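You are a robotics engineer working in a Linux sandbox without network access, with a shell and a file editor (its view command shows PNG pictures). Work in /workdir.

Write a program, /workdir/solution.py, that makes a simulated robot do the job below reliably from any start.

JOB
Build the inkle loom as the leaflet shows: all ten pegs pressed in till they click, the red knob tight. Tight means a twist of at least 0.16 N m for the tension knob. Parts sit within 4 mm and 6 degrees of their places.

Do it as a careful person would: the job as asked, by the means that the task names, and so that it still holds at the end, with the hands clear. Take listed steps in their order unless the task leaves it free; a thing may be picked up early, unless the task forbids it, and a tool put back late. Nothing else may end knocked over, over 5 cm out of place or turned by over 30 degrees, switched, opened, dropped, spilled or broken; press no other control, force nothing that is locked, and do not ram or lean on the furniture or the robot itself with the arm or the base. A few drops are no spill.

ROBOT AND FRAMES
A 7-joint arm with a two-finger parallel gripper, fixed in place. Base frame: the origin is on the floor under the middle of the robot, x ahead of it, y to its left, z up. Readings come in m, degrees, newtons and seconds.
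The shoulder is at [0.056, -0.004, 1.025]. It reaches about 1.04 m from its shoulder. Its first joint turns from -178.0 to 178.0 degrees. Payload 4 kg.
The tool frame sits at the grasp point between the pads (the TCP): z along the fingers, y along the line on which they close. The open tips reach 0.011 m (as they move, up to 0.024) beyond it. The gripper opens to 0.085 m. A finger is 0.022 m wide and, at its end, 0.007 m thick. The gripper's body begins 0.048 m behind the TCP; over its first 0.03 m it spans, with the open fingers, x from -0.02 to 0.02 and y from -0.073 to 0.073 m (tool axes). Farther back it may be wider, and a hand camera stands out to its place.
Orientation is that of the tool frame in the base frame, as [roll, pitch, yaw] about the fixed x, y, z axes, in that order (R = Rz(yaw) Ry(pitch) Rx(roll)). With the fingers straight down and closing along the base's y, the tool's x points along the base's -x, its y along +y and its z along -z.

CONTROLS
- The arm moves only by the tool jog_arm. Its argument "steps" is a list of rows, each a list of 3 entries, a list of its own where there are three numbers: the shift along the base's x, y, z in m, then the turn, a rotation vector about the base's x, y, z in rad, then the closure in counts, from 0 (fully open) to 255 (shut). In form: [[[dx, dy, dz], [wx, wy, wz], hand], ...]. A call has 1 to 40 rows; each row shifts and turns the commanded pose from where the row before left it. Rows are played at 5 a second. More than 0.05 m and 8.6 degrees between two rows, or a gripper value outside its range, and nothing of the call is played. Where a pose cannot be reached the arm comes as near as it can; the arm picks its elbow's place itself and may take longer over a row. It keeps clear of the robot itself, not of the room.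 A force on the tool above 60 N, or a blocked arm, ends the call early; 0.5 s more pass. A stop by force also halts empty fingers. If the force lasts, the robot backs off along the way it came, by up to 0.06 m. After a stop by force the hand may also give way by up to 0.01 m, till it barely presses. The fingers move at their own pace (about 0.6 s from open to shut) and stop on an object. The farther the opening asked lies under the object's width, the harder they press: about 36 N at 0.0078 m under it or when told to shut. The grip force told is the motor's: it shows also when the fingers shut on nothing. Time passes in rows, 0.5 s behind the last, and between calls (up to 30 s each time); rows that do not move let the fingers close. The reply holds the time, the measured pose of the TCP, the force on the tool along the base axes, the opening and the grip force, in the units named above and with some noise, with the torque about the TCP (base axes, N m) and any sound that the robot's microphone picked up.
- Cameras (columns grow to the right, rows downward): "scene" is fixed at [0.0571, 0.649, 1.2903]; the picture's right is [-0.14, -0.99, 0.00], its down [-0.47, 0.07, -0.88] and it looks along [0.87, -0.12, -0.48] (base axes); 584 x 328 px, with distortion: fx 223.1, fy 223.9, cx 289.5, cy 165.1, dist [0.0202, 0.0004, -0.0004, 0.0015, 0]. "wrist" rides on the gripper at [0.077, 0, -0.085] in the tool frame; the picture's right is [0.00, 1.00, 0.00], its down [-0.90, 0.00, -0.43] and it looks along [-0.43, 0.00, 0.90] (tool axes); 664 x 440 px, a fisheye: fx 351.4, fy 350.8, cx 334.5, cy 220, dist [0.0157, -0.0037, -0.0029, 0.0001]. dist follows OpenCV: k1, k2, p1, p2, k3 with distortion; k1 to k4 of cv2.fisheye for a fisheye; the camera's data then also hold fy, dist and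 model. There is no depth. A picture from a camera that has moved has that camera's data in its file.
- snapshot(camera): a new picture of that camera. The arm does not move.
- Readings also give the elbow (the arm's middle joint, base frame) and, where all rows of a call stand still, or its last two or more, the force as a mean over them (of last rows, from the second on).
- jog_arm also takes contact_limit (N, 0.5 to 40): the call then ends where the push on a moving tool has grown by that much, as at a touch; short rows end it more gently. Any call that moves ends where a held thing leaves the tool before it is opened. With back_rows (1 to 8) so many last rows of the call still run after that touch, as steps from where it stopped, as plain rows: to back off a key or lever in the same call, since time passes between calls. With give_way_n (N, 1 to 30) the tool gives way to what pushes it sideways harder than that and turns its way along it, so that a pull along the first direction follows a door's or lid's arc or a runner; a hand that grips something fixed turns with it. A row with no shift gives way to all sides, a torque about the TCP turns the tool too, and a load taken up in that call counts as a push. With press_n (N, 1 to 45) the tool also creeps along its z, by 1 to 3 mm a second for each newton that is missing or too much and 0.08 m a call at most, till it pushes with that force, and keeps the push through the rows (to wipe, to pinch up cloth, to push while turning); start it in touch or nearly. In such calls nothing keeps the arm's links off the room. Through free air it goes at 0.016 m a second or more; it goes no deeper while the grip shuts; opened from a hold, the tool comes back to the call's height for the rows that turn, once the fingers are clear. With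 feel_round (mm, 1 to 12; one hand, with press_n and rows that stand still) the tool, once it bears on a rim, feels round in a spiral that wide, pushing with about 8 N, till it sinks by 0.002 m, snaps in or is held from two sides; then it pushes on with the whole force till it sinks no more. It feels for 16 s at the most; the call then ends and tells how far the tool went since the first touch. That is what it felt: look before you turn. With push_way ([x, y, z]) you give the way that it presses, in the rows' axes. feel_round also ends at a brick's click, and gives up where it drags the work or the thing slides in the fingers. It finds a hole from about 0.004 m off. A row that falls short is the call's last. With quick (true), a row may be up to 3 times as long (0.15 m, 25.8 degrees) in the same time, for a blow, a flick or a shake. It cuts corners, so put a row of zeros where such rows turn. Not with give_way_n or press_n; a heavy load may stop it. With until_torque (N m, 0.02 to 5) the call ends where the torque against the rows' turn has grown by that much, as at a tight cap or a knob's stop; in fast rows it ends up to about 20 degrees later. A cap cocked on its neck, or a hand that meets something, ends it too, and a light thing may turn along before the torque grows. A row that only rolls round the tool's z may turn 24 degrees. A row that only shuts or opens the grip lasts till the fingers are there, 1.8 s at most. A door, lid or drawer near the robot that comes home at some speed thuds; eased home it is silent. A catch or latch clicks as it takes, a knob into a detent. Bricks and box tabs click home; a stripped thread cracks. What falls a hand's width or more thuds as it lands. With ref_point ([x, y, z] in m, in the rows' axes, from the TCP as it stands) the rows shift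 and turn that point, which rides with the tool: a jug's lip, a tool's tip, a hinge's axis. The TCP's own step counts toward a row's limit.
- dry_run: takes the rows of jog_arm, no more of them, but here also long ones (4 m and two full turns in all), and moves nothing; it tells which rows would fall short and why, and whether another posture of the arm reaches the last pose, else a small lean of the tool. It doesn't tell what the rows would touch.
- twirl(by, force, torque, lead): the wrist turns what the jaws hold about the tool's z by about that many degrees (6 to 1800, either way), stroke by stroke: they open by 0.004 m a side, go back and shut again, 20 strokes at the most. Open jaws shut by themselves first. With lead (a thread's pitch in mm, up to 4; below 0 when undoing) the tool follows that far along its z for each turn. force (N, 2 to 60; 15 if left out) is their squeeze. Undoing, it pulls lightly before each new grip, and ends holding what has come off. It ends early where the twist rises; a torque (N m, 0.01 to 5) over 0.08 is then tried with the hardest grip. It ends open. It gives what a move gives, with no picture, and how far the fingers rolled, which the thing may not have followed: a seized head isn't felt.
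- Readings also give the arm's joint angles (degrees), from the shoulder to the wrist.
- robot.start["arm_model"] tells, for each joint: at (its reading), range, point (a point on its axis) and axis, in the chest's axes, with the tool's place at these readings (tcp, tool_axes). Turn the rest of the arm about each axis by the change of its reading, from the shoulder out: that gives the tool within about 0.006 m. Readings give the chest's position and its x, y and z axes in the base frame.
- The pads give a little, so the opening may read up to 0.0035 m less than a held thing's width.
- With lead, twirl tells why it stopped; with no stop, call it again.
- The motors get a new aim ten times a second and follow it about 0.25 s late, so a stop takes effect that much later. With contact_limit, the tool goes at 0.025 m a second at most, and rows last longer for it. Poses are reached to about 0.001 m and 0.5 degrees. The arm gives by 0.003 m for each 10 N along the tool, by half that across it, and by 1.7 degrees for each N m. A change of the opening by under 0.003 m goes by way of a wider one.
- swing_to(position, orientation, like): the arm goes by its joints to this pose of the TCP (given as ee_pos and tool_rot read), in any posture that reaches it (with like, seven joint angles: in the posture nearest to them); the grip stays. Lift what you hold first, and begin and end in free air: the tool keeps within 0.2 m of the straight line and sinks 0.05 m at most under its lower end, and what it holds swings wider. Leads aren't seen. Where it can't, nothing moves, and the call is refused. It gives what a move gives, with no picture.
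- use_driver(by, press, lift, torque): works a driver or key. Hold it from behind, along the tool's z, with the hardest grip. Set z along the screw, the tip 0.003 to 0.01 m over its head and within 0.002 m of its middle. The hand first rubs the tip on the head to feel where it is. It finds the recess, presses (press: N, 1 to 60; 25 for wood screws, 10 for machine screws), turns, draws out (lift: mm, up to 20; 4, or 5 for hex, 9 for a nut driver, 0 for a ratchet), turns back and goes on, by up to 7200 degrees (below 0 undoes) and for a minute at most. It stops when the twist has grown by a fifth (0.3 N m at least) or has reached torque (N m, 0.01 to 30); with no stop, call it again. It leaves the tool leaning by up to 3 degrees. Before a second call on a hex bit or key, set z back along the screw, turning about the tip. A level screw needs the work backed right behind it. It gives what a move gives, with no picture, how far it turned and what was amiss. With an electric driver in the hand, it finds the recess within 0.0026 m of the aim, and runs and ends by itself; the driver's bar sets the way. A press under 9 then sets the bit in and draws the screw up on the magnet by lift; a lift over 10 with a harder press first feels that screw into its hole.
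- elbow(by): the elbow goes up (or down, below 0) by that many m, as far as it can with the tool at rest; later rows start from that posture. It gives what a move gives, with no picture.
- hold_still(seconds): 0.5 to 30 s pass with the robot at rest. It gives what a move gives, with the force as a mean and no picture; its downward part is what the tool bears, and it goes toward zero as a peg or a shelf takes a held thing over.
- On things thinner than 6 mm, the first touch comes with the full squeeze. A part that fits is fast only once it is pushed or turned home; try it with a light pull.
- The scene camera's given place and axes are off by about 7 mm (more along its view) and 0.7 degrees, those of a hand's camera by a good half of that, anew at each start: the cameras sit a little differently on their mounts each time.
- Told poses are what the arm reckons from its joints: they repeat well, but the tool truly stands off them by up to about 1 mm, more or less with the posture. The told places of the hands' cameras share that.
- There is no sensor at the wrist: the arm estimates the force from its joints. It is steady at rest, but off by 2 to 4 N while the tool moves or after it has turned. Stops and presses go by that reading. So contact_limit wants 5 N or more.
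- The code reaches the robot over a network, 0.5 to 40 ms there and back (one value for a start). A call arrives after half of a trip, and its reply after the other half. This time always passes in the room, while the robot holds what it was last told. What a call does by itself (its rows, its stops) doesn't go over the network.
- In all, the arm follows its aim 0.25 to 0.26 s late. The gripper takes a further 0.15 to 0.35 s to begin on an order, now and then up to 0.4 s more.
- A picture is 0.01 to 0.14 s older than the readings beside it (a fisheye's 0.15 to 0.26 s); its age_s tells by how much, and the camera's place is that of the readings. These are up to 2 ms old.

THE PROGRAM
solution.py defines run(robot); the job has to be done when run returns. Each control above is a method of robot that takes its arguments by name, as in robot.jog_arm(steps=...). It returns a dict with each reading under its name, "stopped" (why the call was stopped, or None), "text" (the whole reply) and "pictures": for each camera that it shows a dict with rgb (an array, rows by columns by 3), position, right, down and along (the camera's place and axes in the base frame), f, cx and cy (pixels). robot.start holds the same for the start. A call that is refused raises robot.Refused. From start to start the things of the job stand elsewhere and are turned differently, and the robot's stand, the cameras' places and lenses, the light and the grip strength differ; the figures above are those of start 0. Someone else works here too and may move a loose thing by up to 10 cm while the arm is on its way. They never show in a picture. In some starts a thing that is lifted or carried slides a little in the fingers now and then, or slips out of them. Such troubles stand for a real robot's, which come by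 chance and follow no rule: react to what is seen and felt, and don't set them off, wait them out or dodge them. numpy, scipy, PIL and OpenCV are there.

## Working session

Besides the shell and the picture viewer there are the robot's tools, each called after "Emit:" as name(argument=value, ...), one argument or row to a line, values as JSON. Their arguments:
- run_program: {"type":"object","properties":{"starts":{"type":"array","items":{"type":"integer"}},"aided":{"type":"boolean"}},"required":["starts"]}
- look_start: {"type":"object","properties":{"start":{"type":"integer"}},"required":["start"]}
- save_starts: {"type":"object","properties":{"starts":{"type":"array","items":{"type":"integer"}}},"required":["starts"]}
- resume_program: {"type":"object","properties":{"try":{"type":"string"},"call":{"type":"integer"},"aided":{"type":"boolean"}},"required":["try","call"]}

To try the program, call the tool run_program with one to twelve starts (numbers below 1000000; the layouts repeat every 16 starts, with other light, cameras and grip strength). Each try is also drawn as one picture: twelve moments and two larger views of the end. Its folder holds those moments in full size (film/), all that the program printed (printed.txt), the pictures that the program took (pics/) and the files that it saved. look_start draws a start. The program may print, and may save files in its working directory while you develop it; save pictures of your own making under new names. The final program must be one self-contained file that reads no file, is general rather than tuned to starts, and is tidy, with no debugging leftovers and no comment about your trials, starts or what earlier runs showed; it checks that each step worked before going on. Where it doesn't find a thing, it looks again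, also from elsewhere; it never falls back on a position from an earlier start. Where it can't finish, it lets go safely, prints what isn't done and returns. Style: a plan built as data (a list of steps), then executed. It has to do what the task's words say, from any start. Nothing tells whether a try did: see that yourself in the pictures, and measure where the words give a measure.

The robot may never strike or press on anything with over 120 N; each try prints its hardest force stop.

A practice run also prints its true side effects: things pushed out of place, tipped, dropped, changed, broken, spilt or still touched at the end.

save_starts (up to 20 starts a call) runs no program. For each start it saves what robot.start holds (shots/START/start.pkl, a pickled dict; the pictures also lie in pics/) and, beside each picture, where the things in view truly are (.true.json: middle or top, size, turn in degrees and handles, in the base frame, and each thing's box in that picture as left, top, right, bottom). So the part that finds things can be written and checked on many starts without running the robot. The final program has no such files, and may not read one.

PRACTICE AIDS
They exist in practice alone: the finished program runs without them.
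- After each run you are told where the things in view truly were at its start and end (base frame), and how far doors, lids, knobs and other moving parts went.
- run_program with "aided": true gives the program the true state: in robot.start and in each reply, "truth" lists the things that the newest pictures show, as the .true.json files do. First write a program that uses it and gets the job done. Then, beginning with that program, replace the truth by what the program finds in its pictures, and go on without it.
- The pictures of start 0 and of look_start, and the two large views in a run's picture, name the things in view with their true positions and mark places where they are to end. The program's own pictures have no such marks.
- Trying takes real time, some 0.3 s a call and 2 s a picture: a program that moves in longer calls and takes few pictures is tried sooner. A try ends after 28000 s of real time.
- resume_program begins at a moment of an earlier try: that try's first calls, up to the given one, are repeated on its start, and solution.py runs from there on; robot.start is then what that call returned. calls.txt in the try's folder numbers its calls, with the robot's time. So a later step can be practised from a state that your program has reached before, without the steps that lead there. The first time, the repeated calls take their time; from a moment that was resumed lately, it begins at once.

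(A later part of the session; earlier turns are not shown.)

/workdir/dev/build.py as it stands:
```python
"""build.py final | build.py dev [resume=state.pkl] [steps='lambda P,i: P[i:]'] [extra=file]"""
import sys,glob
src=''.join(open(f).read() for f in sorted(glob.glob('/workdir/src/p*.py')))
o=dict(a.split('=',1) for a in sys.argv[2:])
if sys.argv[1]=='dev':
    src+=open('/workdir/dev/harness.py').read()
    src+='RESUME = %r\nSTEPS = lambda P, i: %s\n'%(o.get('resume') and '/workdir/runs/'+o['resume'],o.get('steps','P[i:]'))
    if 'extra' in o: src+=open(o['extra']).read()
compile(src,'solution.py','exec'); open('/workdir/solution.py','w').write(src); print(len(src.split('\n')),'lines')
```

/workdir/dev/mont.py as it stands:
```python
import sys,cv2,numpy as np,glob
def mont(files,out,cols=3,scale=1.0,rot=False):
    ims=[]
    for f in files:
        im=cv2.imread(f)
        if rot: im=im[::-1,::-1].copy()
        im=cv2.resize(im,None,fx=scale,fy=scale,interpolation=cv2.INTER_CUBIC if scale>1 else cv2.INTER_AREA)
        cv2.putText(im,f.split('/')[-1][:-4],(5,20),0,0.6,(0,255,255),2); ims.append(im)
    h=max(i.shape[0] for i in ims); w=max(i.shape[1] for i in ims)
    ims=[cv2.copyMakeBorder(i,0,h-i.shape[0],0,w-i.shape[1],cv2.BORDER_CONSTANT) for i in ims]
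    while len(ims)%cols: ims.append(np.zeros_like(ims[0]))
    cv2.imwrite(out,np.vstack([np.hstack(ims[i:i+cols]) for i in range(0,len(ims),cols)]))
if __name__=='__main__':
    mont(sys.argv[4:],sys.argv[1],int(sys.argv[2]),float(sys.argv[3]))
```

Emit:
run_program(
  starts=[310,311,312,313,314,315],
)

```text
start 310: the program ran to its end; ended at 1638 s after 965 calls; force stops 0; side effects: none; picture: runs/058_start310/film.png
truly, at the start (base frame, m): short post middle [0.813, -0.046, 0.758], turned -135.0 degrees; tall post middle [0.93, -0.184, 0.758], turned -9.0 degrees; medium post middle [0.929, 0.05, 0.758], turned 65.0 degrees; tension block middle [0.638, 0.016, 0.762], turned -50.0 degrees; brass washer middle [0.605, 0.096, 0.76], turned -45.0 degrees; warp peg middle [0.329, 0.386, 0.763], turned -45.0 degrees; warp peg middle [0.359, 0.356, 0.763], turned -45.0 degrees; warp peg middle [0.388, 0.326, 0.763], turned -45.0 degrees; warp peg middle [0.418, 0.297, 0.763], turned -45.0 degrees; warp peg middle [0.448, 0.267, 0.763], turned -45.0 degrees; warp peg middle [0.421, 0.478, 0.763], turned -45.0 degrees; warp peg middle [0.451, 0.448, 0.763], turned -45.0 degrees; warp peg middle [0.48, 0.418, 0.763], turned -45.0 degrees; warp peg middle [0.51, 0.389, 0.763], turned -45.0 degrees; warp peg middle [0.54, 0.359, 0.763], turned -45.0 degrees; tension knob middle [0.75, 0.029, 0.759], turned 106.0 degrees
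truly, at the end (base frame, m): short post middle [0.62, 0.321, 0.816], turned -46.0 degrees; tall post middle [0.679, 0.259, 0.876], turned -46.0 degrees; medium post middle [0.809, 0.128, 0.836], turned -46.0 degrees; tension block middle [0.727, 0.171, 0.796], turned -46.0 degrees; warp peg middle [0.781, 0.101, 0.854], turned -46.0 degrees; warp peg middle [0.65, 0.231, 0.973], turned -46.0 degrees; warp peg middle [0.651, 0.232, 0.933], turned -45.0 degrees; warp peg middle [0.652, 0.233, 0.854], turned -46.0 degrees; warp peg middle [0.653, 0.233, 0.813], turned -45.0 degrees; warp peg middle [0.782, 0.101, 0.814], turned -46.0 degrees; warp peg middle [0.569, 0.263, 0.758], turned 47.0 degrees; warp peg middle [0.651, 0.232, 0.894], turned -46.0 degrees; warp peg middle [0.592, 0.294, 0.853], turned -46.0 degrees; warp peg middle [0.592, 0.294, 0.813], turned -46.0 degrees; tension knob middle [0.747, 0.193, 0.817], turned 13.0 degrees; loom base middle [0.701, 0.211, 0.784], turned -46.0 degrees
press peg 5 into the tall post: a move was cut short (stopped in row 10: the held thing left the tool; the commanded pose is now the measured one)
press peg 5 into the tall post: the peg has moved
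press peg 1 into the medium post: the peg lies where it cannot be taken
press peg 1 into the medium post: the peg lies where it cannot be taken
press peg 2 into the medium post: the peg lies where it cannot be taken
press peg 2 into the medium post: the peg has moved
press peg 2 into the medium post: the peg lies where it cannot be taken
press peg 3 into the medium post: the peg lies where it cannot be taken
press peg 3 into the medium post: the fingers did not get round the peg
press peg 3 into the medium post: the fingers did not get round the peg
press peg 3 into the medium post: the fingers did not get round the peg
press peg 3 into the medium post: the fingers did not get round the peg
Not done: press peg 3 into the medium post; take the hand clear

start 311: the program ran to its end; ended at 1047 s after 700 calls; force stops 0; side effects: none; picture: runs/058_start311/film.png
truly, at the start (base frame, m): short post middle [0.719, 0.026, 0.758], turned -45.0 degrees; tall post middle [0.864, -0.034, 0.758], turned -45.0 degrees; medium post middle [0.784, -0.011, 0.758], turned -45.0 degrees; tension block middle [0.442, 0.237, 0.762], turned 73.0 degrees; brass washer middle [0.534, 0.166, 0.76], turned -45.0 degrees; warp peg middle [0.258, 0.456, 0.763], turned -45.0 degrees; warp peg middle [0.288, 0.427, 0.763], turned -45.0 degrees; warp peg middle [0.318, 0.397, 0.763], turned -45.0 degrees; warp peg middle [0.348, 0.367, 0.763], turned -45.0 degrees; warp peg middle [0.377, 0.338, 0.763], turned -45.0 degrees; warp peg middle [0.35, 0.548, 0.763], turned -45.0 degrees; warp peg middle [0.38, 0.519, 0.763], turned -45.0 degrees; warp peg middle [0.41, 0.489, 0.763], turned -45.0 degrees; warp peg middle [0.439, 0.459, 0.763], turned -45.0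 degrees; warp peg middle [0.469, 0.43, 0.763], turned -45.0 degrees; tension knob middle [0.511, 0.084, 0.754], turned 110.0 degrees
truly, at the end (base frame, m): short post middle [0.553, 0.389, 0.816], turned -45.0 degrees; tall post middle [0.613, 0.328, 0.876], turned -45.0 degrees; medium post middle [0.745, 0.199, 0.836], turned -45.0 degrees; tension block middle [0.661, 0.242, 0.796], turned -45.0 degrees; warp peg middle [0.717, 0.172, 0.894], turned -45.0 degrees; warp peg middle [0.717, 0.172, 0.813], turned -45.0 degrees; warp peg middle [0.585, 0.301, 0.933], turned -45.0 degrees; warp peg middle [0.586, 0.302, 0.853], turned -45.0 degrees; warp peg middle [0.587, 0.302, 0.813], turned -45.0 degrees; warp peg middle [0.717, 0.171, 0.853], turned -45.0 degrees; warp peg middle [0.584, 0.299, 0.974], turned -45.0 degrees; warp peg middle [0.585, 0.301, 0.893], turned -45.0 degrees; warp peg middle [0.526, 0.361, 0.854], turned -45.0 degrees; warp peg middle [0.526, 0.362, 0.814], turned -45.0 degrees; tension knob middle [0.682, 0.263, 0.817], turned 3.0 degrees; loom base middle [0.636, 0.281, 0.784], turned -45.0 degrees
The loom is built.

start 312: the program ran to its end; ended at 1112 s after 700 calls; force stops 0; side effects: none; picture: runs/058_start312/film.png
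truly, at the start (base frame, m): short post middle [0.866, -0.032, 0.758], turned 50.0 degrees; tall post middle [0.838, -0.223, 0.756], turned 156.0 degrees; medium post middle [0.657, -0.083, 0.758], turned -10.0 degrees; tension block middle [0.398, 0.123, 0.762], turned 9.0 degrees; brass washer middle [0.498, 0.06, 0.76], turned -45.0 degrees; warp peg middle [0.223, 0.35, 0.763], turned -45.0 degrees; warp peg middle [0.253, 0.321, 0.763], turned -45.0 degrees; warp peg middle [0.282, 0.291, 0.763], turned -45.0 degrees; warp peg middle [0.312, 0.261, 0.763], turned -45.0 degrees; warp peg middle [0.342, 0.232, 0.763], turned -45.0 degrees; warp peg middle [0.315, 0.442, 0.763], turned -45.0 degrees; warp peg middle [0.345, 0.413, 0.763], turned -45.0 degrees; warp peg middle [0.374, 0.383, 0.763], turned -45.0 degrees; warp peg middle [0.404, 0.353, 0.763], turned -45.0 degrees; warp peg middle [0.434, 0.324, 0.763], turned -45.0 degrees; tension knob middle [0.763, 0.008, 0.759], turned -171.0 degrees
truly, at the end (base frame, m): short post middle [0.518, 0.283, 0.816], turned -45.0 degrees; tall post middle [0.577, 0.222, 0.876], turned -45.0 degrees; medium post middle [0.709, 0.092, 0.836], turned -45.0 degrees; tension block middle [0.625, 0.135, 0.796], turned -45.0 degrees; warp peg middle [0.682, 0.064, 0.894], turned -45.0 degrees; warp peg middle [0.683, 0.065, 0.813], turned -45.0 degrees; warp peg middle [0.55, 0.194, 0.934], turned -45.0 degrees; warp peg middle [0.551, 0.195, 0.854], turned -45.0 degrees; warp peg middle [0.552, 0.195, 0.814], turned -45.0 degrees; warp peg middle [0.682, 0.064, 0.853], turned -44.0 degrees; warp peg middle [0.55, 0.193, 0.973], turned -45.0 degrees; warp peg middle [0.551, 0.195, 0.894], turned -45.0 degrees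; warp peg middle [0.491, 0.255, 0.854], turned -45.0 degrees; warp peg middle [0.492, 0.256, 0.814], turned -45.0 degrees; tension knob middle [0.647, 0.156, 0.817], turned 57.0 degrees; loom base middle [0.601, 0.174, 0.784], turned -45.0 degrees
set the tension block over the stud: a move was cut short (stopped in row 3: the held thing left the tool; the commanded pose is now the measured one)
The loom is built.

start 313: the program ran to its end; ended at 1048 s after 725 calls; force stops 0; side effects: none; picture: runs/058_start313/film.png
truly, at the start (base frame, m): short post middle [0.691, 0.073, 0.758], turned 179.0 degrees; tall post middle [0.899, 0.002, 0.758], turned -45.0 degrees; medium post middle [0.82, 0.025, 0.758], turned -45.0 degrees; tension block middle [0.471, 0.236, 0.762], turned -173.0 degrees; brass washer middle [0.569, 0.202, 0.76], turned -45.0 degrees; warp peg middle [0.294, 0.492, 0.763], turned -45.0 degrees; warp peg middle [0.323, 0.462, 0.763], turned -45.0 degrees; warp peg middle [0.353, 0.433, 0.763], turned -45.0 degrees; warp peg middle [0.383, 0.403, 0.763], turned -45.0 degrees; warp peg middle [0.412, 0.373, 0.763], turned -45.0 degrees; warp peg middle [0.386, 0.584, 0.763], turned -45.0 degrees; warp peg middle [0.415, 0.554, 0.763], turned -45.0 degrees; warp peg middle [0.445, 0.524, 0.763], turned -45.0 degrees; warp peg middle [0.475, 0.495, 0.763], turned -45.0 degrees; warp peg middle [0.504, 0.465, 0.763], turned -45.0 degrees; tension knob middle [0.877, 0.144, 0.759], turned 28.0 degrees
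truly, at the end (base frame, m): short post middle [0.59, 0.424, 0.816], turned -46.0 degrees; tall post middle [0.649, 0.362, 0.876], turned -46.0 degrees; medium post middle [0.779, 0.231, 0.836], turned -46.0 degrees; tension block middle [0.696, 0.275, 0.796], turned -46.0 degrees; warp peg middle [0.751, 0.203, 0.895], turned -46.0 degrees; warp peg middle [0.752, 0.205, 0.813], turned -46.0 degrees; warp peg middle [0.621, 0.335, 0.933], turned -46.0 degrees; warp peg middle [0.622, 0.336, 0.854], turned -46.0 degrees; warp peg middle [0.623, 0.336, 0.814], turned -45.0 degrees; warp peg middle [0.752, 0.204, 0.853], turned -46.0 degrees; warp peg middle [0.62, 0.334, 0.974], turned -45.0 degrees; warp peg middle [0.621, 0.335, 0.894], turned -46.0 degrees; warp peg middle [0.562, 0.397, 0.854], turned -45.0 degrees; warp peg middle [0.563, 0.397, 0.814], turned -46.0 degrees; tension knob middle [0.717, 0.296, 0.817], turned -88.0 degrees; loom base middle [0.672, 0.314, 0.784], turned -46.0 degrees
The loom is built.

start 314: the program ran to its end; ended at 1130 s after 756 calls; force stops 0; side effects: none; picture: runs/058_start314/film.png
truly, at the start (base frame, m): short post middle [0.87, 0.121, 0.758], turned 105.0 degrees; tall post middle [1.007, -0.031, 0.755], turned -163.0 degrees; medium post middle [0.635, 0.171, 0.758], turned -41.0 degrees; tension block middle [0.527, 0.315, 0.762], turned -45.0 degrees; brass washer middle [0.605, 0.237, 0.76], turned -45.0 degrees; warp peg middle [0.329, 0.527, 0.763], turned -45.0 degrees; warp peg middle [0.359, 0.497, 0.763], turned -45.0 degrees; warp peg middle [0.389, 0.468, 0.763], turned -45.0 degrees; warp peg middle [0.418, 0.438, 0.763], turned -45.0 degrees; warp peg middle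 [0.448, 0.408, 0.763], turned -45.0 degrees; warp peg middle [0.421, 0.619, 0.763], turned -45.0 degrees; warp peg middle [0.451, 0.589, 0.763], turned -45.0 degrees; warp peg middle [0.48, 0.56, 0.763], turned -45.0 degrees; warp peg middle [0.51, 0.53, 0.763], turned -45.0 degrees; warp peg middle [0.54, 0.5, 0.763], turned -45.0 degrees; tension knob middle [0.412, 0.324, 0.753], turned 112.0 degrees
truly, at the end (base frame, m): short post middle [0.625, 0.46, 0.816], turned -46.0 degrees; tall post middle [0.683, 0.398, 0.876], turned -46.0 degrees; medium post middle [0.813, 0.266, 0.836], turned -46.0 degrees; tension block middle [0.731, 0.31, 0.796], turned -46.0 degrees; warp peg middle [0.785, 0.238, 0.893], turned -46.0 degrees; warp peg middle [0.787, 0.24, 0.813], turned -46.0 degrees; warp peg middle [0.655, 0.371, 0.933], turned -46.0 degrees; warp peg middle [0.656, 0.372, 0.853], turned -46.0 degrees; warp peg middle [0.658, 0.373, 0.813], turned -46.0 degrees; warp peg middle [0.785, 0.239, 0.853], turned -46.0 degrees; warp peg middle [0.654, 0.37, 0.973], turned -46.0 degrees; warp peg middle [0.656, 0.371, 0.893], turned -46.0 degrees; warp peg middle [0.597, 0.433, 0.854], turned -46.0 degrees; warp peg middle [0.598, 0.434, 0.814], turned -46.0 degrees; tension knob middle [0.751, 0.331, 0.817], turned 52.0 degrees; loom base middle [0.706, 0.35, 0.784], turned -46.0 degrees
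The loom is built.

start 315: the program ran to its end; ended at 1128 s after 773 calls; force stops 0; side effects: none; picture: runs/058_start315/film.png
truly, at the start (base frame, m): short post middle [0.692, 0.06, 0.758], turned -69.0 degrees; tall post middle [0.899, 0.002, 0.758], turned -45.0 degrees; medium post middle [0.82, 0.025, 0.758], turned -45.0 degrees; tension block middle [0.441, 0.317, 0.762], turned 140.0 degrees; brass washer middle [0.569, 0.202, 0.76], turned -45.0 degrees; warp peg middle [0.294, 0.492, 0.763], turned -45.0 degrees; warp peg middle [0.323, 0.462, 0.763], turned -45.0 degrees; warp peg middle [0.353, 0.433, 0.763], turned -45.0 degrees; warp peg middle [0.383, 0.403, 0.763], turned -45.0 degrees; warp peg middle [0.412, 0.373, 0.763], turned -45.0 degrees; warp peg middle [0.386, 0.584, 0.763], turned -45.0 degrees; warp peg middle [0.415, 0.554, 0.763], turned -45.0 degrees; warp peg middle [0.445, 0.524, 0.763], turned -45.0 degrees; warp peg middle [0.475, 0.495, 0.763], turned -45.0 degrees; warp peg middle [0.504, 0.465, 0.763], turned -45.0 degrees; tension knob middle [0.586, 0.062, 0.748], turned -178.0 degrees
truly, at the end (base frame, m): short post middle [0.59, 0.424, 0.816], turned -45.0 degrees; tall post middle [0.649, 0.363, 0.876], turned -45.0 degrees; medium post middle [0.779, 0.232, 0.836], turned -45.0 degrees; tension block middle [0.698, 0.274, 0.796], turned -45.0 degrees; warp peg middle [0.751, 0.204, 0.894], turned -45.0 degrees; warp peg middle [0.753, 0.206, 0.813], turned -45.0 degrees; warp peg middle [0.621, 0.335, 0.933], turned -45.0 degrees; warp peg middle [0.622, 0.336, 0.853], turned -45.0 degrees; warp peg middle [0.622, 0.337, 0.813], turned -46.0 degrees; warp peg middle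 [0.752, 0.205, 0.853], turned -45.0 degrees; warp peg middle [0.621, 0.335, 0.974], turned -45.0 degrees; warp peg middle [0.621, 0.336, 0.893], turned -45.0 degrees; warp peg middle [0.562, 0.397, 0.854], turned -45.0 degrees; warp peg middle [0.563, 0.397, 0.814], turned -46.0 degrees; tension knob middle [0.718, 0.297, 0.817], turned 64.0 degrees; loom base middle [0.672, 0.315, 0.784], turned -45.0 degrees
stand the medium post in its mortise: a move was cut short (stopped in row 3: the held thing left the tool; the commanded pose is now the measured one)
The loom is built.
```

View /workdir/runs/058_start310/film.png

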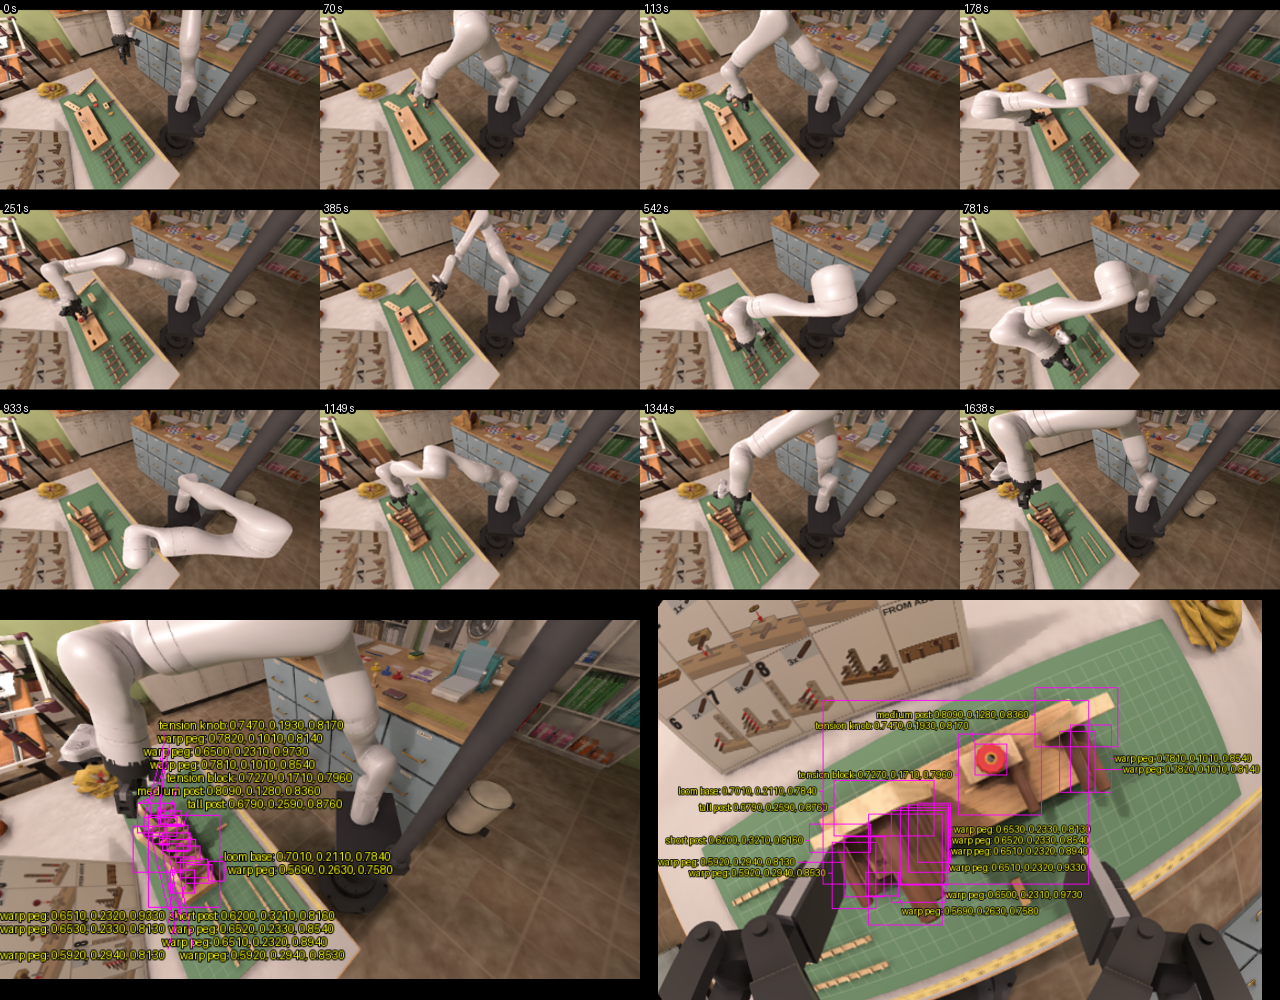

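```bash
cd /workdir/runs/058_start310 && ls -v pics | grep wrist.png | tail -95 | tr '\n' ' '; grep -c snapshot calls.txt; awk '$4=="snapshot"{n++; printf "%d:c%d:%.0f ", n, $1, $2}' calls.txt | tr ' ' '\n' | tail -95 | tr '\n' ' '
```

```text
639_wrist.png 643_wrist.png 651_wrist.png 655_wrist.png 658_wrist.png 661_wrist.png 665_wrist.png 668_wrist.png 671_wrist.png 678_wrist.png 681_wrist.png 708_wrist.png 711_wrist.png 714_wrist.png 718_wrist.png 721_wrist.png 724_wrist.png 727_wrist.png 730_wrist.png 733_wrist.png 736_wrist.png 739_wrist.png 742_wrist.png 745_wrist.png 748_wrist.png 752_wrist.png 755_wrist.png 760_wrist.png 763_wrist.png 767_wrist.png 774_wrist.png 777_wrist.png 792_wrist.png 795_wrist.png 799_wrist.png 802_wrist.png 805_wrist.png 809_wrist.png 812_wrist.png 815_wrist.png 818_wrist.png 821_wrist.png 824_wrist.png 827_wrist.png 830_wrist.png 833_wrist.png 836_wrist.png 839_wrist.png 842_wrist.png 845_wrist.png 848_wrist.png 852_wrist.png 855_wrist.png 858_wrist.png 861_wrist.png 864_wrist.png 867_wrist.png 870_wrist.png 873_wrist.png 876_wrist.png 879_wrist.png 882_wrist.png 886_wrist.png 889_wrist.png 892_wrist.png 895_wrist.png 898_wrist.png 901_wrist.png 906_wrist.png 913_wrist.png 916_wrist.png 933_wrist.png 936_wrist.png 939_wrist.png 942_wrist.png 945_wrist.png 948_wrist.png 951_wrist.png 954_wrist.png 957_wrist.png 961_wrist.png 965_wrist.png 973_wrist.png 976_wrist.png 979_wrist.png 982_wrist.png 990_wrist.png 993_wrist.png 996_wrist.png 999_wrist.png 1008_wrist.png 1011_wrist.png 1014_wrist.png 1019_wrist.png 1027_wrist.png 206
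112:c589:858 113:c593:868 114:c600:903 115:c604:915 116:c607:924 117:c610:928 118:c613:933 119:c616:935 120:c619:939 121:c626:948 122:c629:950 123:c655:1001 124:c658:1003 125:c661:1033 126:c664:1036 127:c667:1039 128:c670:1042 129:c673:1046 130:c676:1056 131:c679:1063 132:c682:1066 133:c685:1083 134:c688:1085 135:c691:1088 136:c694:1090 137:c697:1092 138:c700:1101 139:c705:1114 140:c708:1116 141:c712:1129 142:c719:1140 143:c722:1142 144:c736:1167 145:c739:1172 146:c743:1201 147:c746:1204 148:c749:1207 149:c752:1211 150:c755:1213 151:c758:1221 152:c761:1227 153:c764:1230 154:c767:1238 155:c770:1240 156:c773:1242 157:c776:1246 158:c779:1249 159:c782:1257 160:c785:1259 161:c788:1268 162:c791:1271 163:c794:1277 164:c797:1280 165:c800:1292 166:c803:1294 167:c806:1298 168:c809:1301 169:c812:1303 170:c815:1316 171:c818:1318 172:c821:1340 173:c824:1342 174:c827:1344 175:c830:1347 176:c833:1350 177:c836:1360 178:c839:1365 179:c842:1367 180:c847:1376 181:c854:1388 182:c857:1390 183:c873:1423 184:c876:1425 185:c879:1444 186:c882:1447 187:c885:1450 188:c888:1452 189:c891:1454 190:c894:1466 191:c897:1471 192:c901:1482 193:c904:1497 194:c912:1509 195:c915:1517 196:c918:1519 197:c921:1536 198:c929:1548 199:c932:1555 200:c935:1559 201:c938:1574 202:c946:1586 203:c949:1595 204:c952:1599 205:c957:1626 206:c965:1638 
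```

```bash
cd /workdir/runs/058_start310/pics && python3 ../../../dev/mont.py /workdir/tmp/m.png 4 0.7 651_wrist.png 661_wrist.png 711_wrist.png 714_wrist.png 892_wrist.png 895_wrist.png 936_wrist.png 957_wrist.png 961_wrist.png 965_wrist.png 982_wrist.png 1019_wrist.png; sed -n 850,965p ../calls.txt | awk '{printf "%s:%s:%s ", $1,$2,substr($4,1,4)}'
```

```text
850:1380.4:jog_ 851:1381.3:jog_ 852:1386.9:jog_ 853:1387.6:jog_ 854:1387.7:snap 855:1388.8:jog_ 856:1389.5:jog_ 857:1389.6:snap 858:1390.3:jog_ 859:1393.2:jog_ 860:1395.4:jog_ 861:1397.5:jog_ 862:1400.4:jog_ 863:1402.5:jog_ 864:1404.7:jog_ 865:1406.8:jog_ 866:1408.9:jog_ 867:1411.1:jog_ 868:1413.5:jog_ 869:1414.6:jog_ 870:1416.3:jog_ 871:1421.8:jog_ 872:1422.5:jog_ 873:1422.6:snap 874:1424.3:jog_ 875:1425.0:jog_ 876:1425.0:snap 877:1443.5:jog_ 878:1444.3:jog_ 879:1444.3:snap 880:1446.1:jog_ 881:1446.8:jog_ 882:1446.8:snap 883:1449.2:jog_ 884:1450.0:jog_ 885:1450.0:snap 886:1451.4:jog_ 887:1452.2:jog_ 888:1452.2:snap 889:1453.6:jog_ 890:1454.5:jog_ 891:1454.5:snap 892:1465.0:jog_ 893:1465.7:jog_ 894:1465.7:snap 895:1470.3:jog_ 896:1471.1:jog_ 897:1471.1:snap 898:1480.2:jog_ 899:1481.1:jog_ 900:1481.9:jog_ 901:1481.9:snap 902:1496.1:jog_ 903:1496.8:jog_ 904:1496.8:snap 905:1497.8:jog_ 906:1499.5:jog_ 907:1500.7:jog_ 908:1502.0:jog_ 909:1502.9:jog_ 910:1508.2:jog_ 911:1509.0:jog_ 912:1509.0:snap 913:1515.8:jog_ 914:1516.5:jog_ 915:1516.6:snap 916:1518.5:jog_ 917:1519.3:jog_ 918:1519.3:snap 919:1535.0:jog_ 920:1535.8:jog_ 921:1535.8:snap 922:1536.8:jog_ 923:1538.5:jog_ 924:1539.6:jog_ 925:1540.8:jog_ 926:1541.7:jog_ 927:1547.0:jog_ 928:1547.7:jog_ 929:1547.7:snap 930:1554.6:jog_ 931:1555.4:jog_ 932:1555.4:snap 933:1558.0:jog_ 934:1558.8:jog_ 935:1558.8:snap 936:1573.4:jog_ 937:1574.2:jog_ 938:1574.2:snap 939:1575.2:jog_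 940:1576.9:jog_ 941:1578.0:jog_ 942:1579.2:jog_ 943:1580.1:jog_ 944:1585.5:jog_ 945:1586.3:jog_ 946:1586.3:snap 947:1593.8:jog_ 948:1594.5:jog_ 949:1594.6:snap 950:1597.2:jog_ 951:1598.7:jog_ 952:1598.7:snap 953:1608.7:jog_ 954:1622.9:swin 955:1624.9:jog_ 956:1625.6:jog_ 957:1625.7:snap 958:1626.6:jog_ 959:1628.4:jog_ 960:1629.5:jog_ 961:1630.6:jog_ 962:1631.7:jog_ 963:1636.8:jog_ 964:1637.5:jog_ 965:1637.5:snap 
```

View /workdir/tmp/m.png

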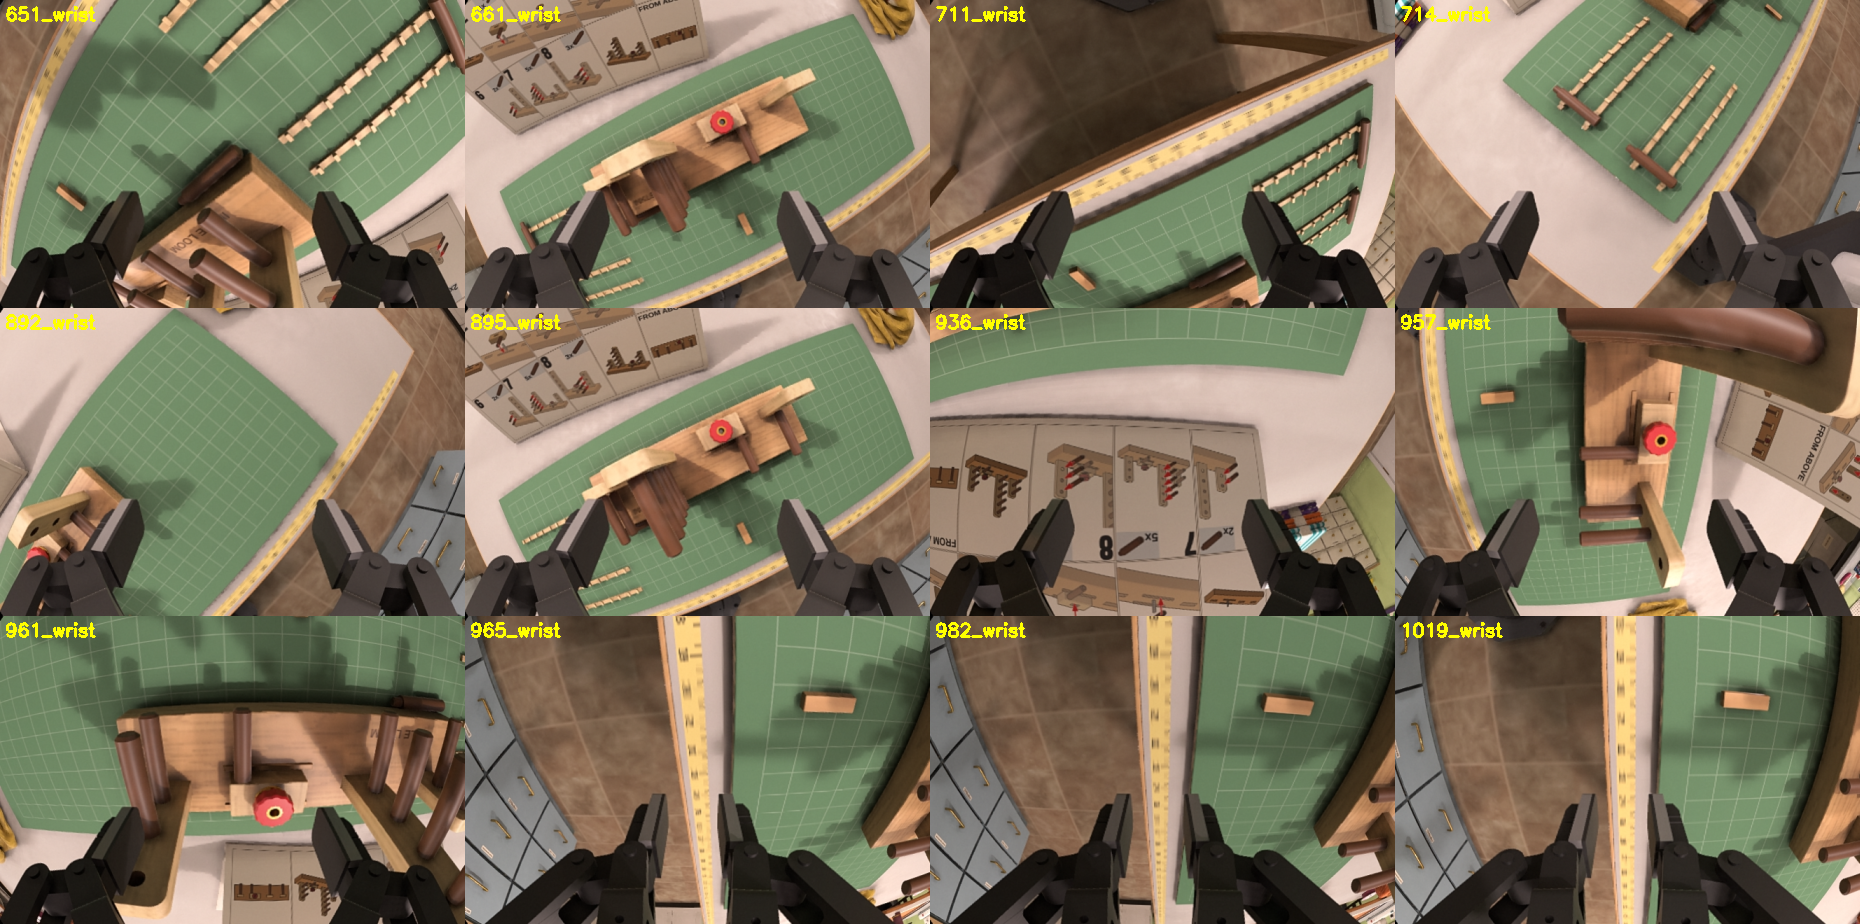

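```bash
cd /workdir && python3 dev/build.py dev 'steps=P[:1]'; sed -n 594,632p runs/058_start310/calls.txt | awk '{printf "%s:%s:%s ", $1,$2,substr($4,1,4)}'; cat src/p1_geom.py | sed -n 1,75p; sed -n 150,185p src/p2_parts.py; cat tmp/x_drop.py
```

```text
1908 lines
594:886.0:jog_ 595:890.1:jog_ 596:894.6:jog_ 597:895.5:jog_ 598:902.0:jog_ 599:902.8:jog_ 600:902.8:snap 601:911.8:jog_ 602:914.1:jog_ 603:914.8:jog_ 604:914.8:snap 605:923.3:jog_ 606:924.1:jog_ 607:924.1:snap 608:926.8:jog_ 609:927.5:jog_ 610:927.5:snap 611:932.2:jog_ 612:933.0:jog_ 613:933.0:snap 614:934.5:jog_ 615:935.2:jog_ 616:935.2:snap 617:937.9:jog_ 618:938.7:jog_ 619:938.7:snap 620:939.7:jog_ 621:941.4:jog_ 622:942.5:jog_ 623:944.2:jog_ 624:946.8:jog_ 625:947.6:jog_ 626:947.6:snap 627:948.8:jog_ 628:949.5:jog_ 629:949.5:snap 630:951.0:jog_ 631:953.1:jog_ 632:955.3:jog_ 
# ---------------------------------------------------------------- geometry

X, Y, Z = np.eye(3)


def unit(a):
    a = np.asarray(a, float)
    return a / (norm(a, axis=-1, keepdims=True) + 1e-12)


def sin(angle):
    return np.sin(np.radians(angle))


def cos(angle):
    return np.cos(np.radians(angle))


def pose(place=(0, 0, 0), turn=(0, 0, 0)):
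    """The pose at a place, turned by a rotation vector."""
    T = np.eye(4)
    T[:3, :3] = Rotation.from_rotvec(np.array(turn, float), degrees=True).as_matrix()
    T[:3, 3] = place
    return T


def frame(place, z, x):
    """The pose at a place with the given z axis and its x axis as near to x as it can be."""
    z = unit(z)
    x = unit(x - z * (x @ z))
    T = pose(place)
    T[:3, :3] = np.array([x, np.cross(z, x), z]).T
    return T


def shifted(T, by):
    return pose(by) @ T


def backed(T, distance):
    """The pose drawn back along its own z."""
    return T @ pose(-Z * distance)


def turned(T, point, turn):
    return pose(point, turn) @ pose(-np.asarray(point)) @ T


def carry(T, points):
    return np.asarray(points, float) @ T[:3, :3].T + T[:3, 3]


def turn_between(A, B):
    return Rotation.from_matrix(B[:3, :3] @ A[:3, :3].T).as_rotvec(degrees=True)


def angle_between(a, b):
    return np.degrees(np.arccos(np.clip(unit(a) @ unit(b), -1, 1)))


def tilt_of(T):
    return angle_between(T[:3, 2], Z)


def between(A, B, step=0.04, laps=0):
    """Poses from A to B: z swings the short way while the pose rolls about it, with laps whole turns added."""
    swing = unit(np.cross(A[:3, 2], B[:3, 2])) * angle_between(A[:3, 2], B[:3, 2])
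    x = pose(turn=swing)[:3, :3] @ A[:3, 0]
    roll = np.degrees(np.arctan2(-x @ B[:3, 1], x @ B[:3, 0])) + 360 * laps
    way = B[:3, 3] - A[:3, 3]
    n = int(np.ceil(max(norm(way) / step, np.hypot(norm(swing), roll) / 8, 1)))
    t = np.arange(1, n + 1)[:, None] / n
    poses = np.tile(np.eye(4), (n, 1, 1))
    poses[:, :3, :3] = (Rotation.from_rotvec(swing * t, degrees=True).as_matrix() @ A[:3, :3]
    return shapes


SHAPES = make_shapes()
PLINTH = Shape(1).box((-0.006, -0.020, -0.009), (0.006, 0.020, -0.001))
RACK = Shape(1).box((-0.02, -0.066, -0.012), (0.02, -0.057, -0.001))
RACK.box((-0.02, -0.016, -0.012), (0.02, -0.007, -0.001))
FULLY_OPEN = 0.0853


def fingertip(width):
    """How far the fingertips reach beyond the tool's origin at an opening."""
    return np.sqrt(0.0575 ** 2 - (width / 2 - 0.0055) ** 2) - 0.033


def finger_boxes(width):
    """The gripper at an opening, as boxes in the tool's frame."""
    pad, tip = width / 2, fingertip(width)
    one_side = [((-0.011, pad, tip - 0.0375), (0.011, pad + 0.0075, tip)),
                ((-0.0135, pad, tip - 0.045), (0.0135, pad + 0.017, tip - 0.022)),
                ((-0.0195, pad, tip - 0.062), (0.0195, pad + 0.031, tip - 0.042)),
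                ((-0.0195, 0, -0.095), (0.0195, max(0.064, pad + 0.031), -0.050))]
    mirrored = [((x0, -y1, z0), (x1, -y0, z1)) for (x0, y0, z0), (x1, y1, z1) in one_side]
    return [(np.array(low), np.array(high)) for low, high in one_side + mirrored]


WRIST_POINTS = np.vstack([box_points(low, high, 0.013) for low, high in [
    ((-0.053, -0.040, -0.140), (0.040, 0.040, -0.070)),
    ((0.040, -0.025, -0.136), (0.097, 0.025, -0.073)),
    ((0.040, -0.048, -0.170), (0.078, 0.048, -0.134)),
    ((-0.046, -0.046, -0.350), (0.046, 0.046, -0.140))]])


def hand_points(width):
    return np.vstack([WRIST_POINTS] + [box_points(low, high, 0.008) for low, high in finger_boxes(width)])

import random
_rng=random.Random(); _armed={}
_bring=Builder.bring; _armrun=Arm.run
def bring(self,goal):
    key=D['step']
    if key not in _armed and goal.lead[2]!=0.05 or (key not in _armed and self.held=='block'):
        _rng.seed(str((key,SEED,self.room.mat[0,3].round(3)))); _armed[key]=_rng.random()<CHANCE(key)
    try: _bring(self,goal)
    finally:
        if key in _armed: _armed[key]=False
def armrun(self,path):
    if not _armed.get(D.get('step')): return _armrun(self,path)
    k=_rng.randint(1,max(1,int(len(path)*0.85))); full=between(self.aim,path[0])+path[1:]
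    if k>2 and not self.play(full[:k-2]): raise Trouble("real stop")
    self.opening=min(0.085,self.width+0.008); self.play(full[max(k-2,0):k+1],still=2); self.opening=0; self.play(still=5)
    r=self.robot.snapshot(camera='scene'); b=D['builder']; c=self.pose[:3,3]
    print('DROP',b.held,'row',k,'of',len(path),'from',carry(inv(b.room.base),c)*1000,self.heard[-8:],[(carry(inv(b.room.base),t['centre'])*1000,round(t['yaw']+45),t['tilt']) for t in r['truth'] if t['name']==_TN.get(kind_of(b.held),b.held) and (kind_of(b.held)!='peg' or abs(t['yaw']+45)>2 or not any(abs(t['centre'][2]-z)<0.002 for z in (0.763,0.813,0.853,0.893,0.933,0.973)))])
    raise Trouble('forced drop')
Builder.bring=bring; Arm.run=armrun
_attempt2=attempt
def attempt(builder,step,refusal):
    ok=_attempt2(builder,step,refusal)
    if not ok: print('FAILED STEP',step.words)
    return ok or 'peg' in step.words or 'mortise' in step.words
SEED=1; CHANCE=lambda k: 1 if k<10 else 0.5
```

Emit:
run_program(
  starts=[310],
  aided=true,
)

```text
start 310: the program ran to its end; ended at 46 s after 36 calls; force stops 0; side effects: none; picture: runs/059_start310/film.png
truly, at the start (base frame, m): short post middle [0.813, -0.046, 0.758], turned -135.0 degrees; tall post middle [0.93, -0.184, 0.758], turned -9.0 degrees; medium post middle [0.929, 0.05, 0.758], turned 65.0 degrees; tension block middle [0.638, 0.016, 0.762], turned -50.0 degrees; brass washer middle [0.605, 0.096, 0.76], turned -45.0 degrees; warp peg middle [0.329, 0.386, 0.763], turned -45.0 degrees; warp peg middle [0.359, 0.356, 0.763], turned -45.0 degrees; warp peg middle [0.388, 0.326, 0.763], turned -45.0 degrees; warp peg middle [0.418, 0.297, 0.763], turned -45.0 degrees; warp peg middle [0.448, 0.267, 0.763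], turned -45.0 degrees; warp peg middle [0.421, 0.478, 0.763], turned -45.0 degrees; warp peg middle [0.451, 0.448, 0.763], turned -45.0 degrees; warp peg middle [0.48, 0.418, 0.763], turned -45.0 degrees; warp peg middle [0.51, 0.389, 0.763], turned -45.0 degrees; warp peg middle [0.54, 0.359, 0.763], turned -45.0 degrees; tension knob middle [0.75, 0.029, 0.759], turned 106.0 degrees
truly, at the end (base frame, m): short post middle [0.813, -0.046, 0.758], turned -135.0 degrees; tall post middle [0.93, -0.184, 0.758], turned -9.0 degrees; medium post middle [0.929, 0.05, 0.758], turned 65.0 degrees; tension block middle [0.638, 0.016, 0.762], turned -50.0 degrees; brass washer middle [0.605, 0.096, 0.76], turned -45.0 degrees; warp peg middle [0.329, 0.386, 0.763], turned -45.0 degrees; warp peg middle [0.359, 0.356, 0.763], turned -45.0 degrees; warp peg middle [0.388, 0.326, 0.763], turned -45.0 degrees; warp peg middle [0.418, 0.297, 0.763], turned -45.0 degrees; warp peg middle [0.448, 0.267, 0.763], turned -45.0 degrees; warp peg middle [0.421, 0.478, 0.763], turned -45.0 degrees; warp peg middle [0.451, 0.448, 0.763], turned -45.0 degrees; warp peg middle [0.48, 0.418, 0.763], turned -45.0 degrees; warp peg middle [0.51, 0.389, 0.763], turned -45.0 degrees; warp peg middle [0.54, 0.359, 0.763], turned -45.0 degrees; tension knob middle [0.75, 0.029, 0.759], turned 106.0 degrees
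The loom is built.
END t 45.9 calls 36 pics 12 cpu 23
```

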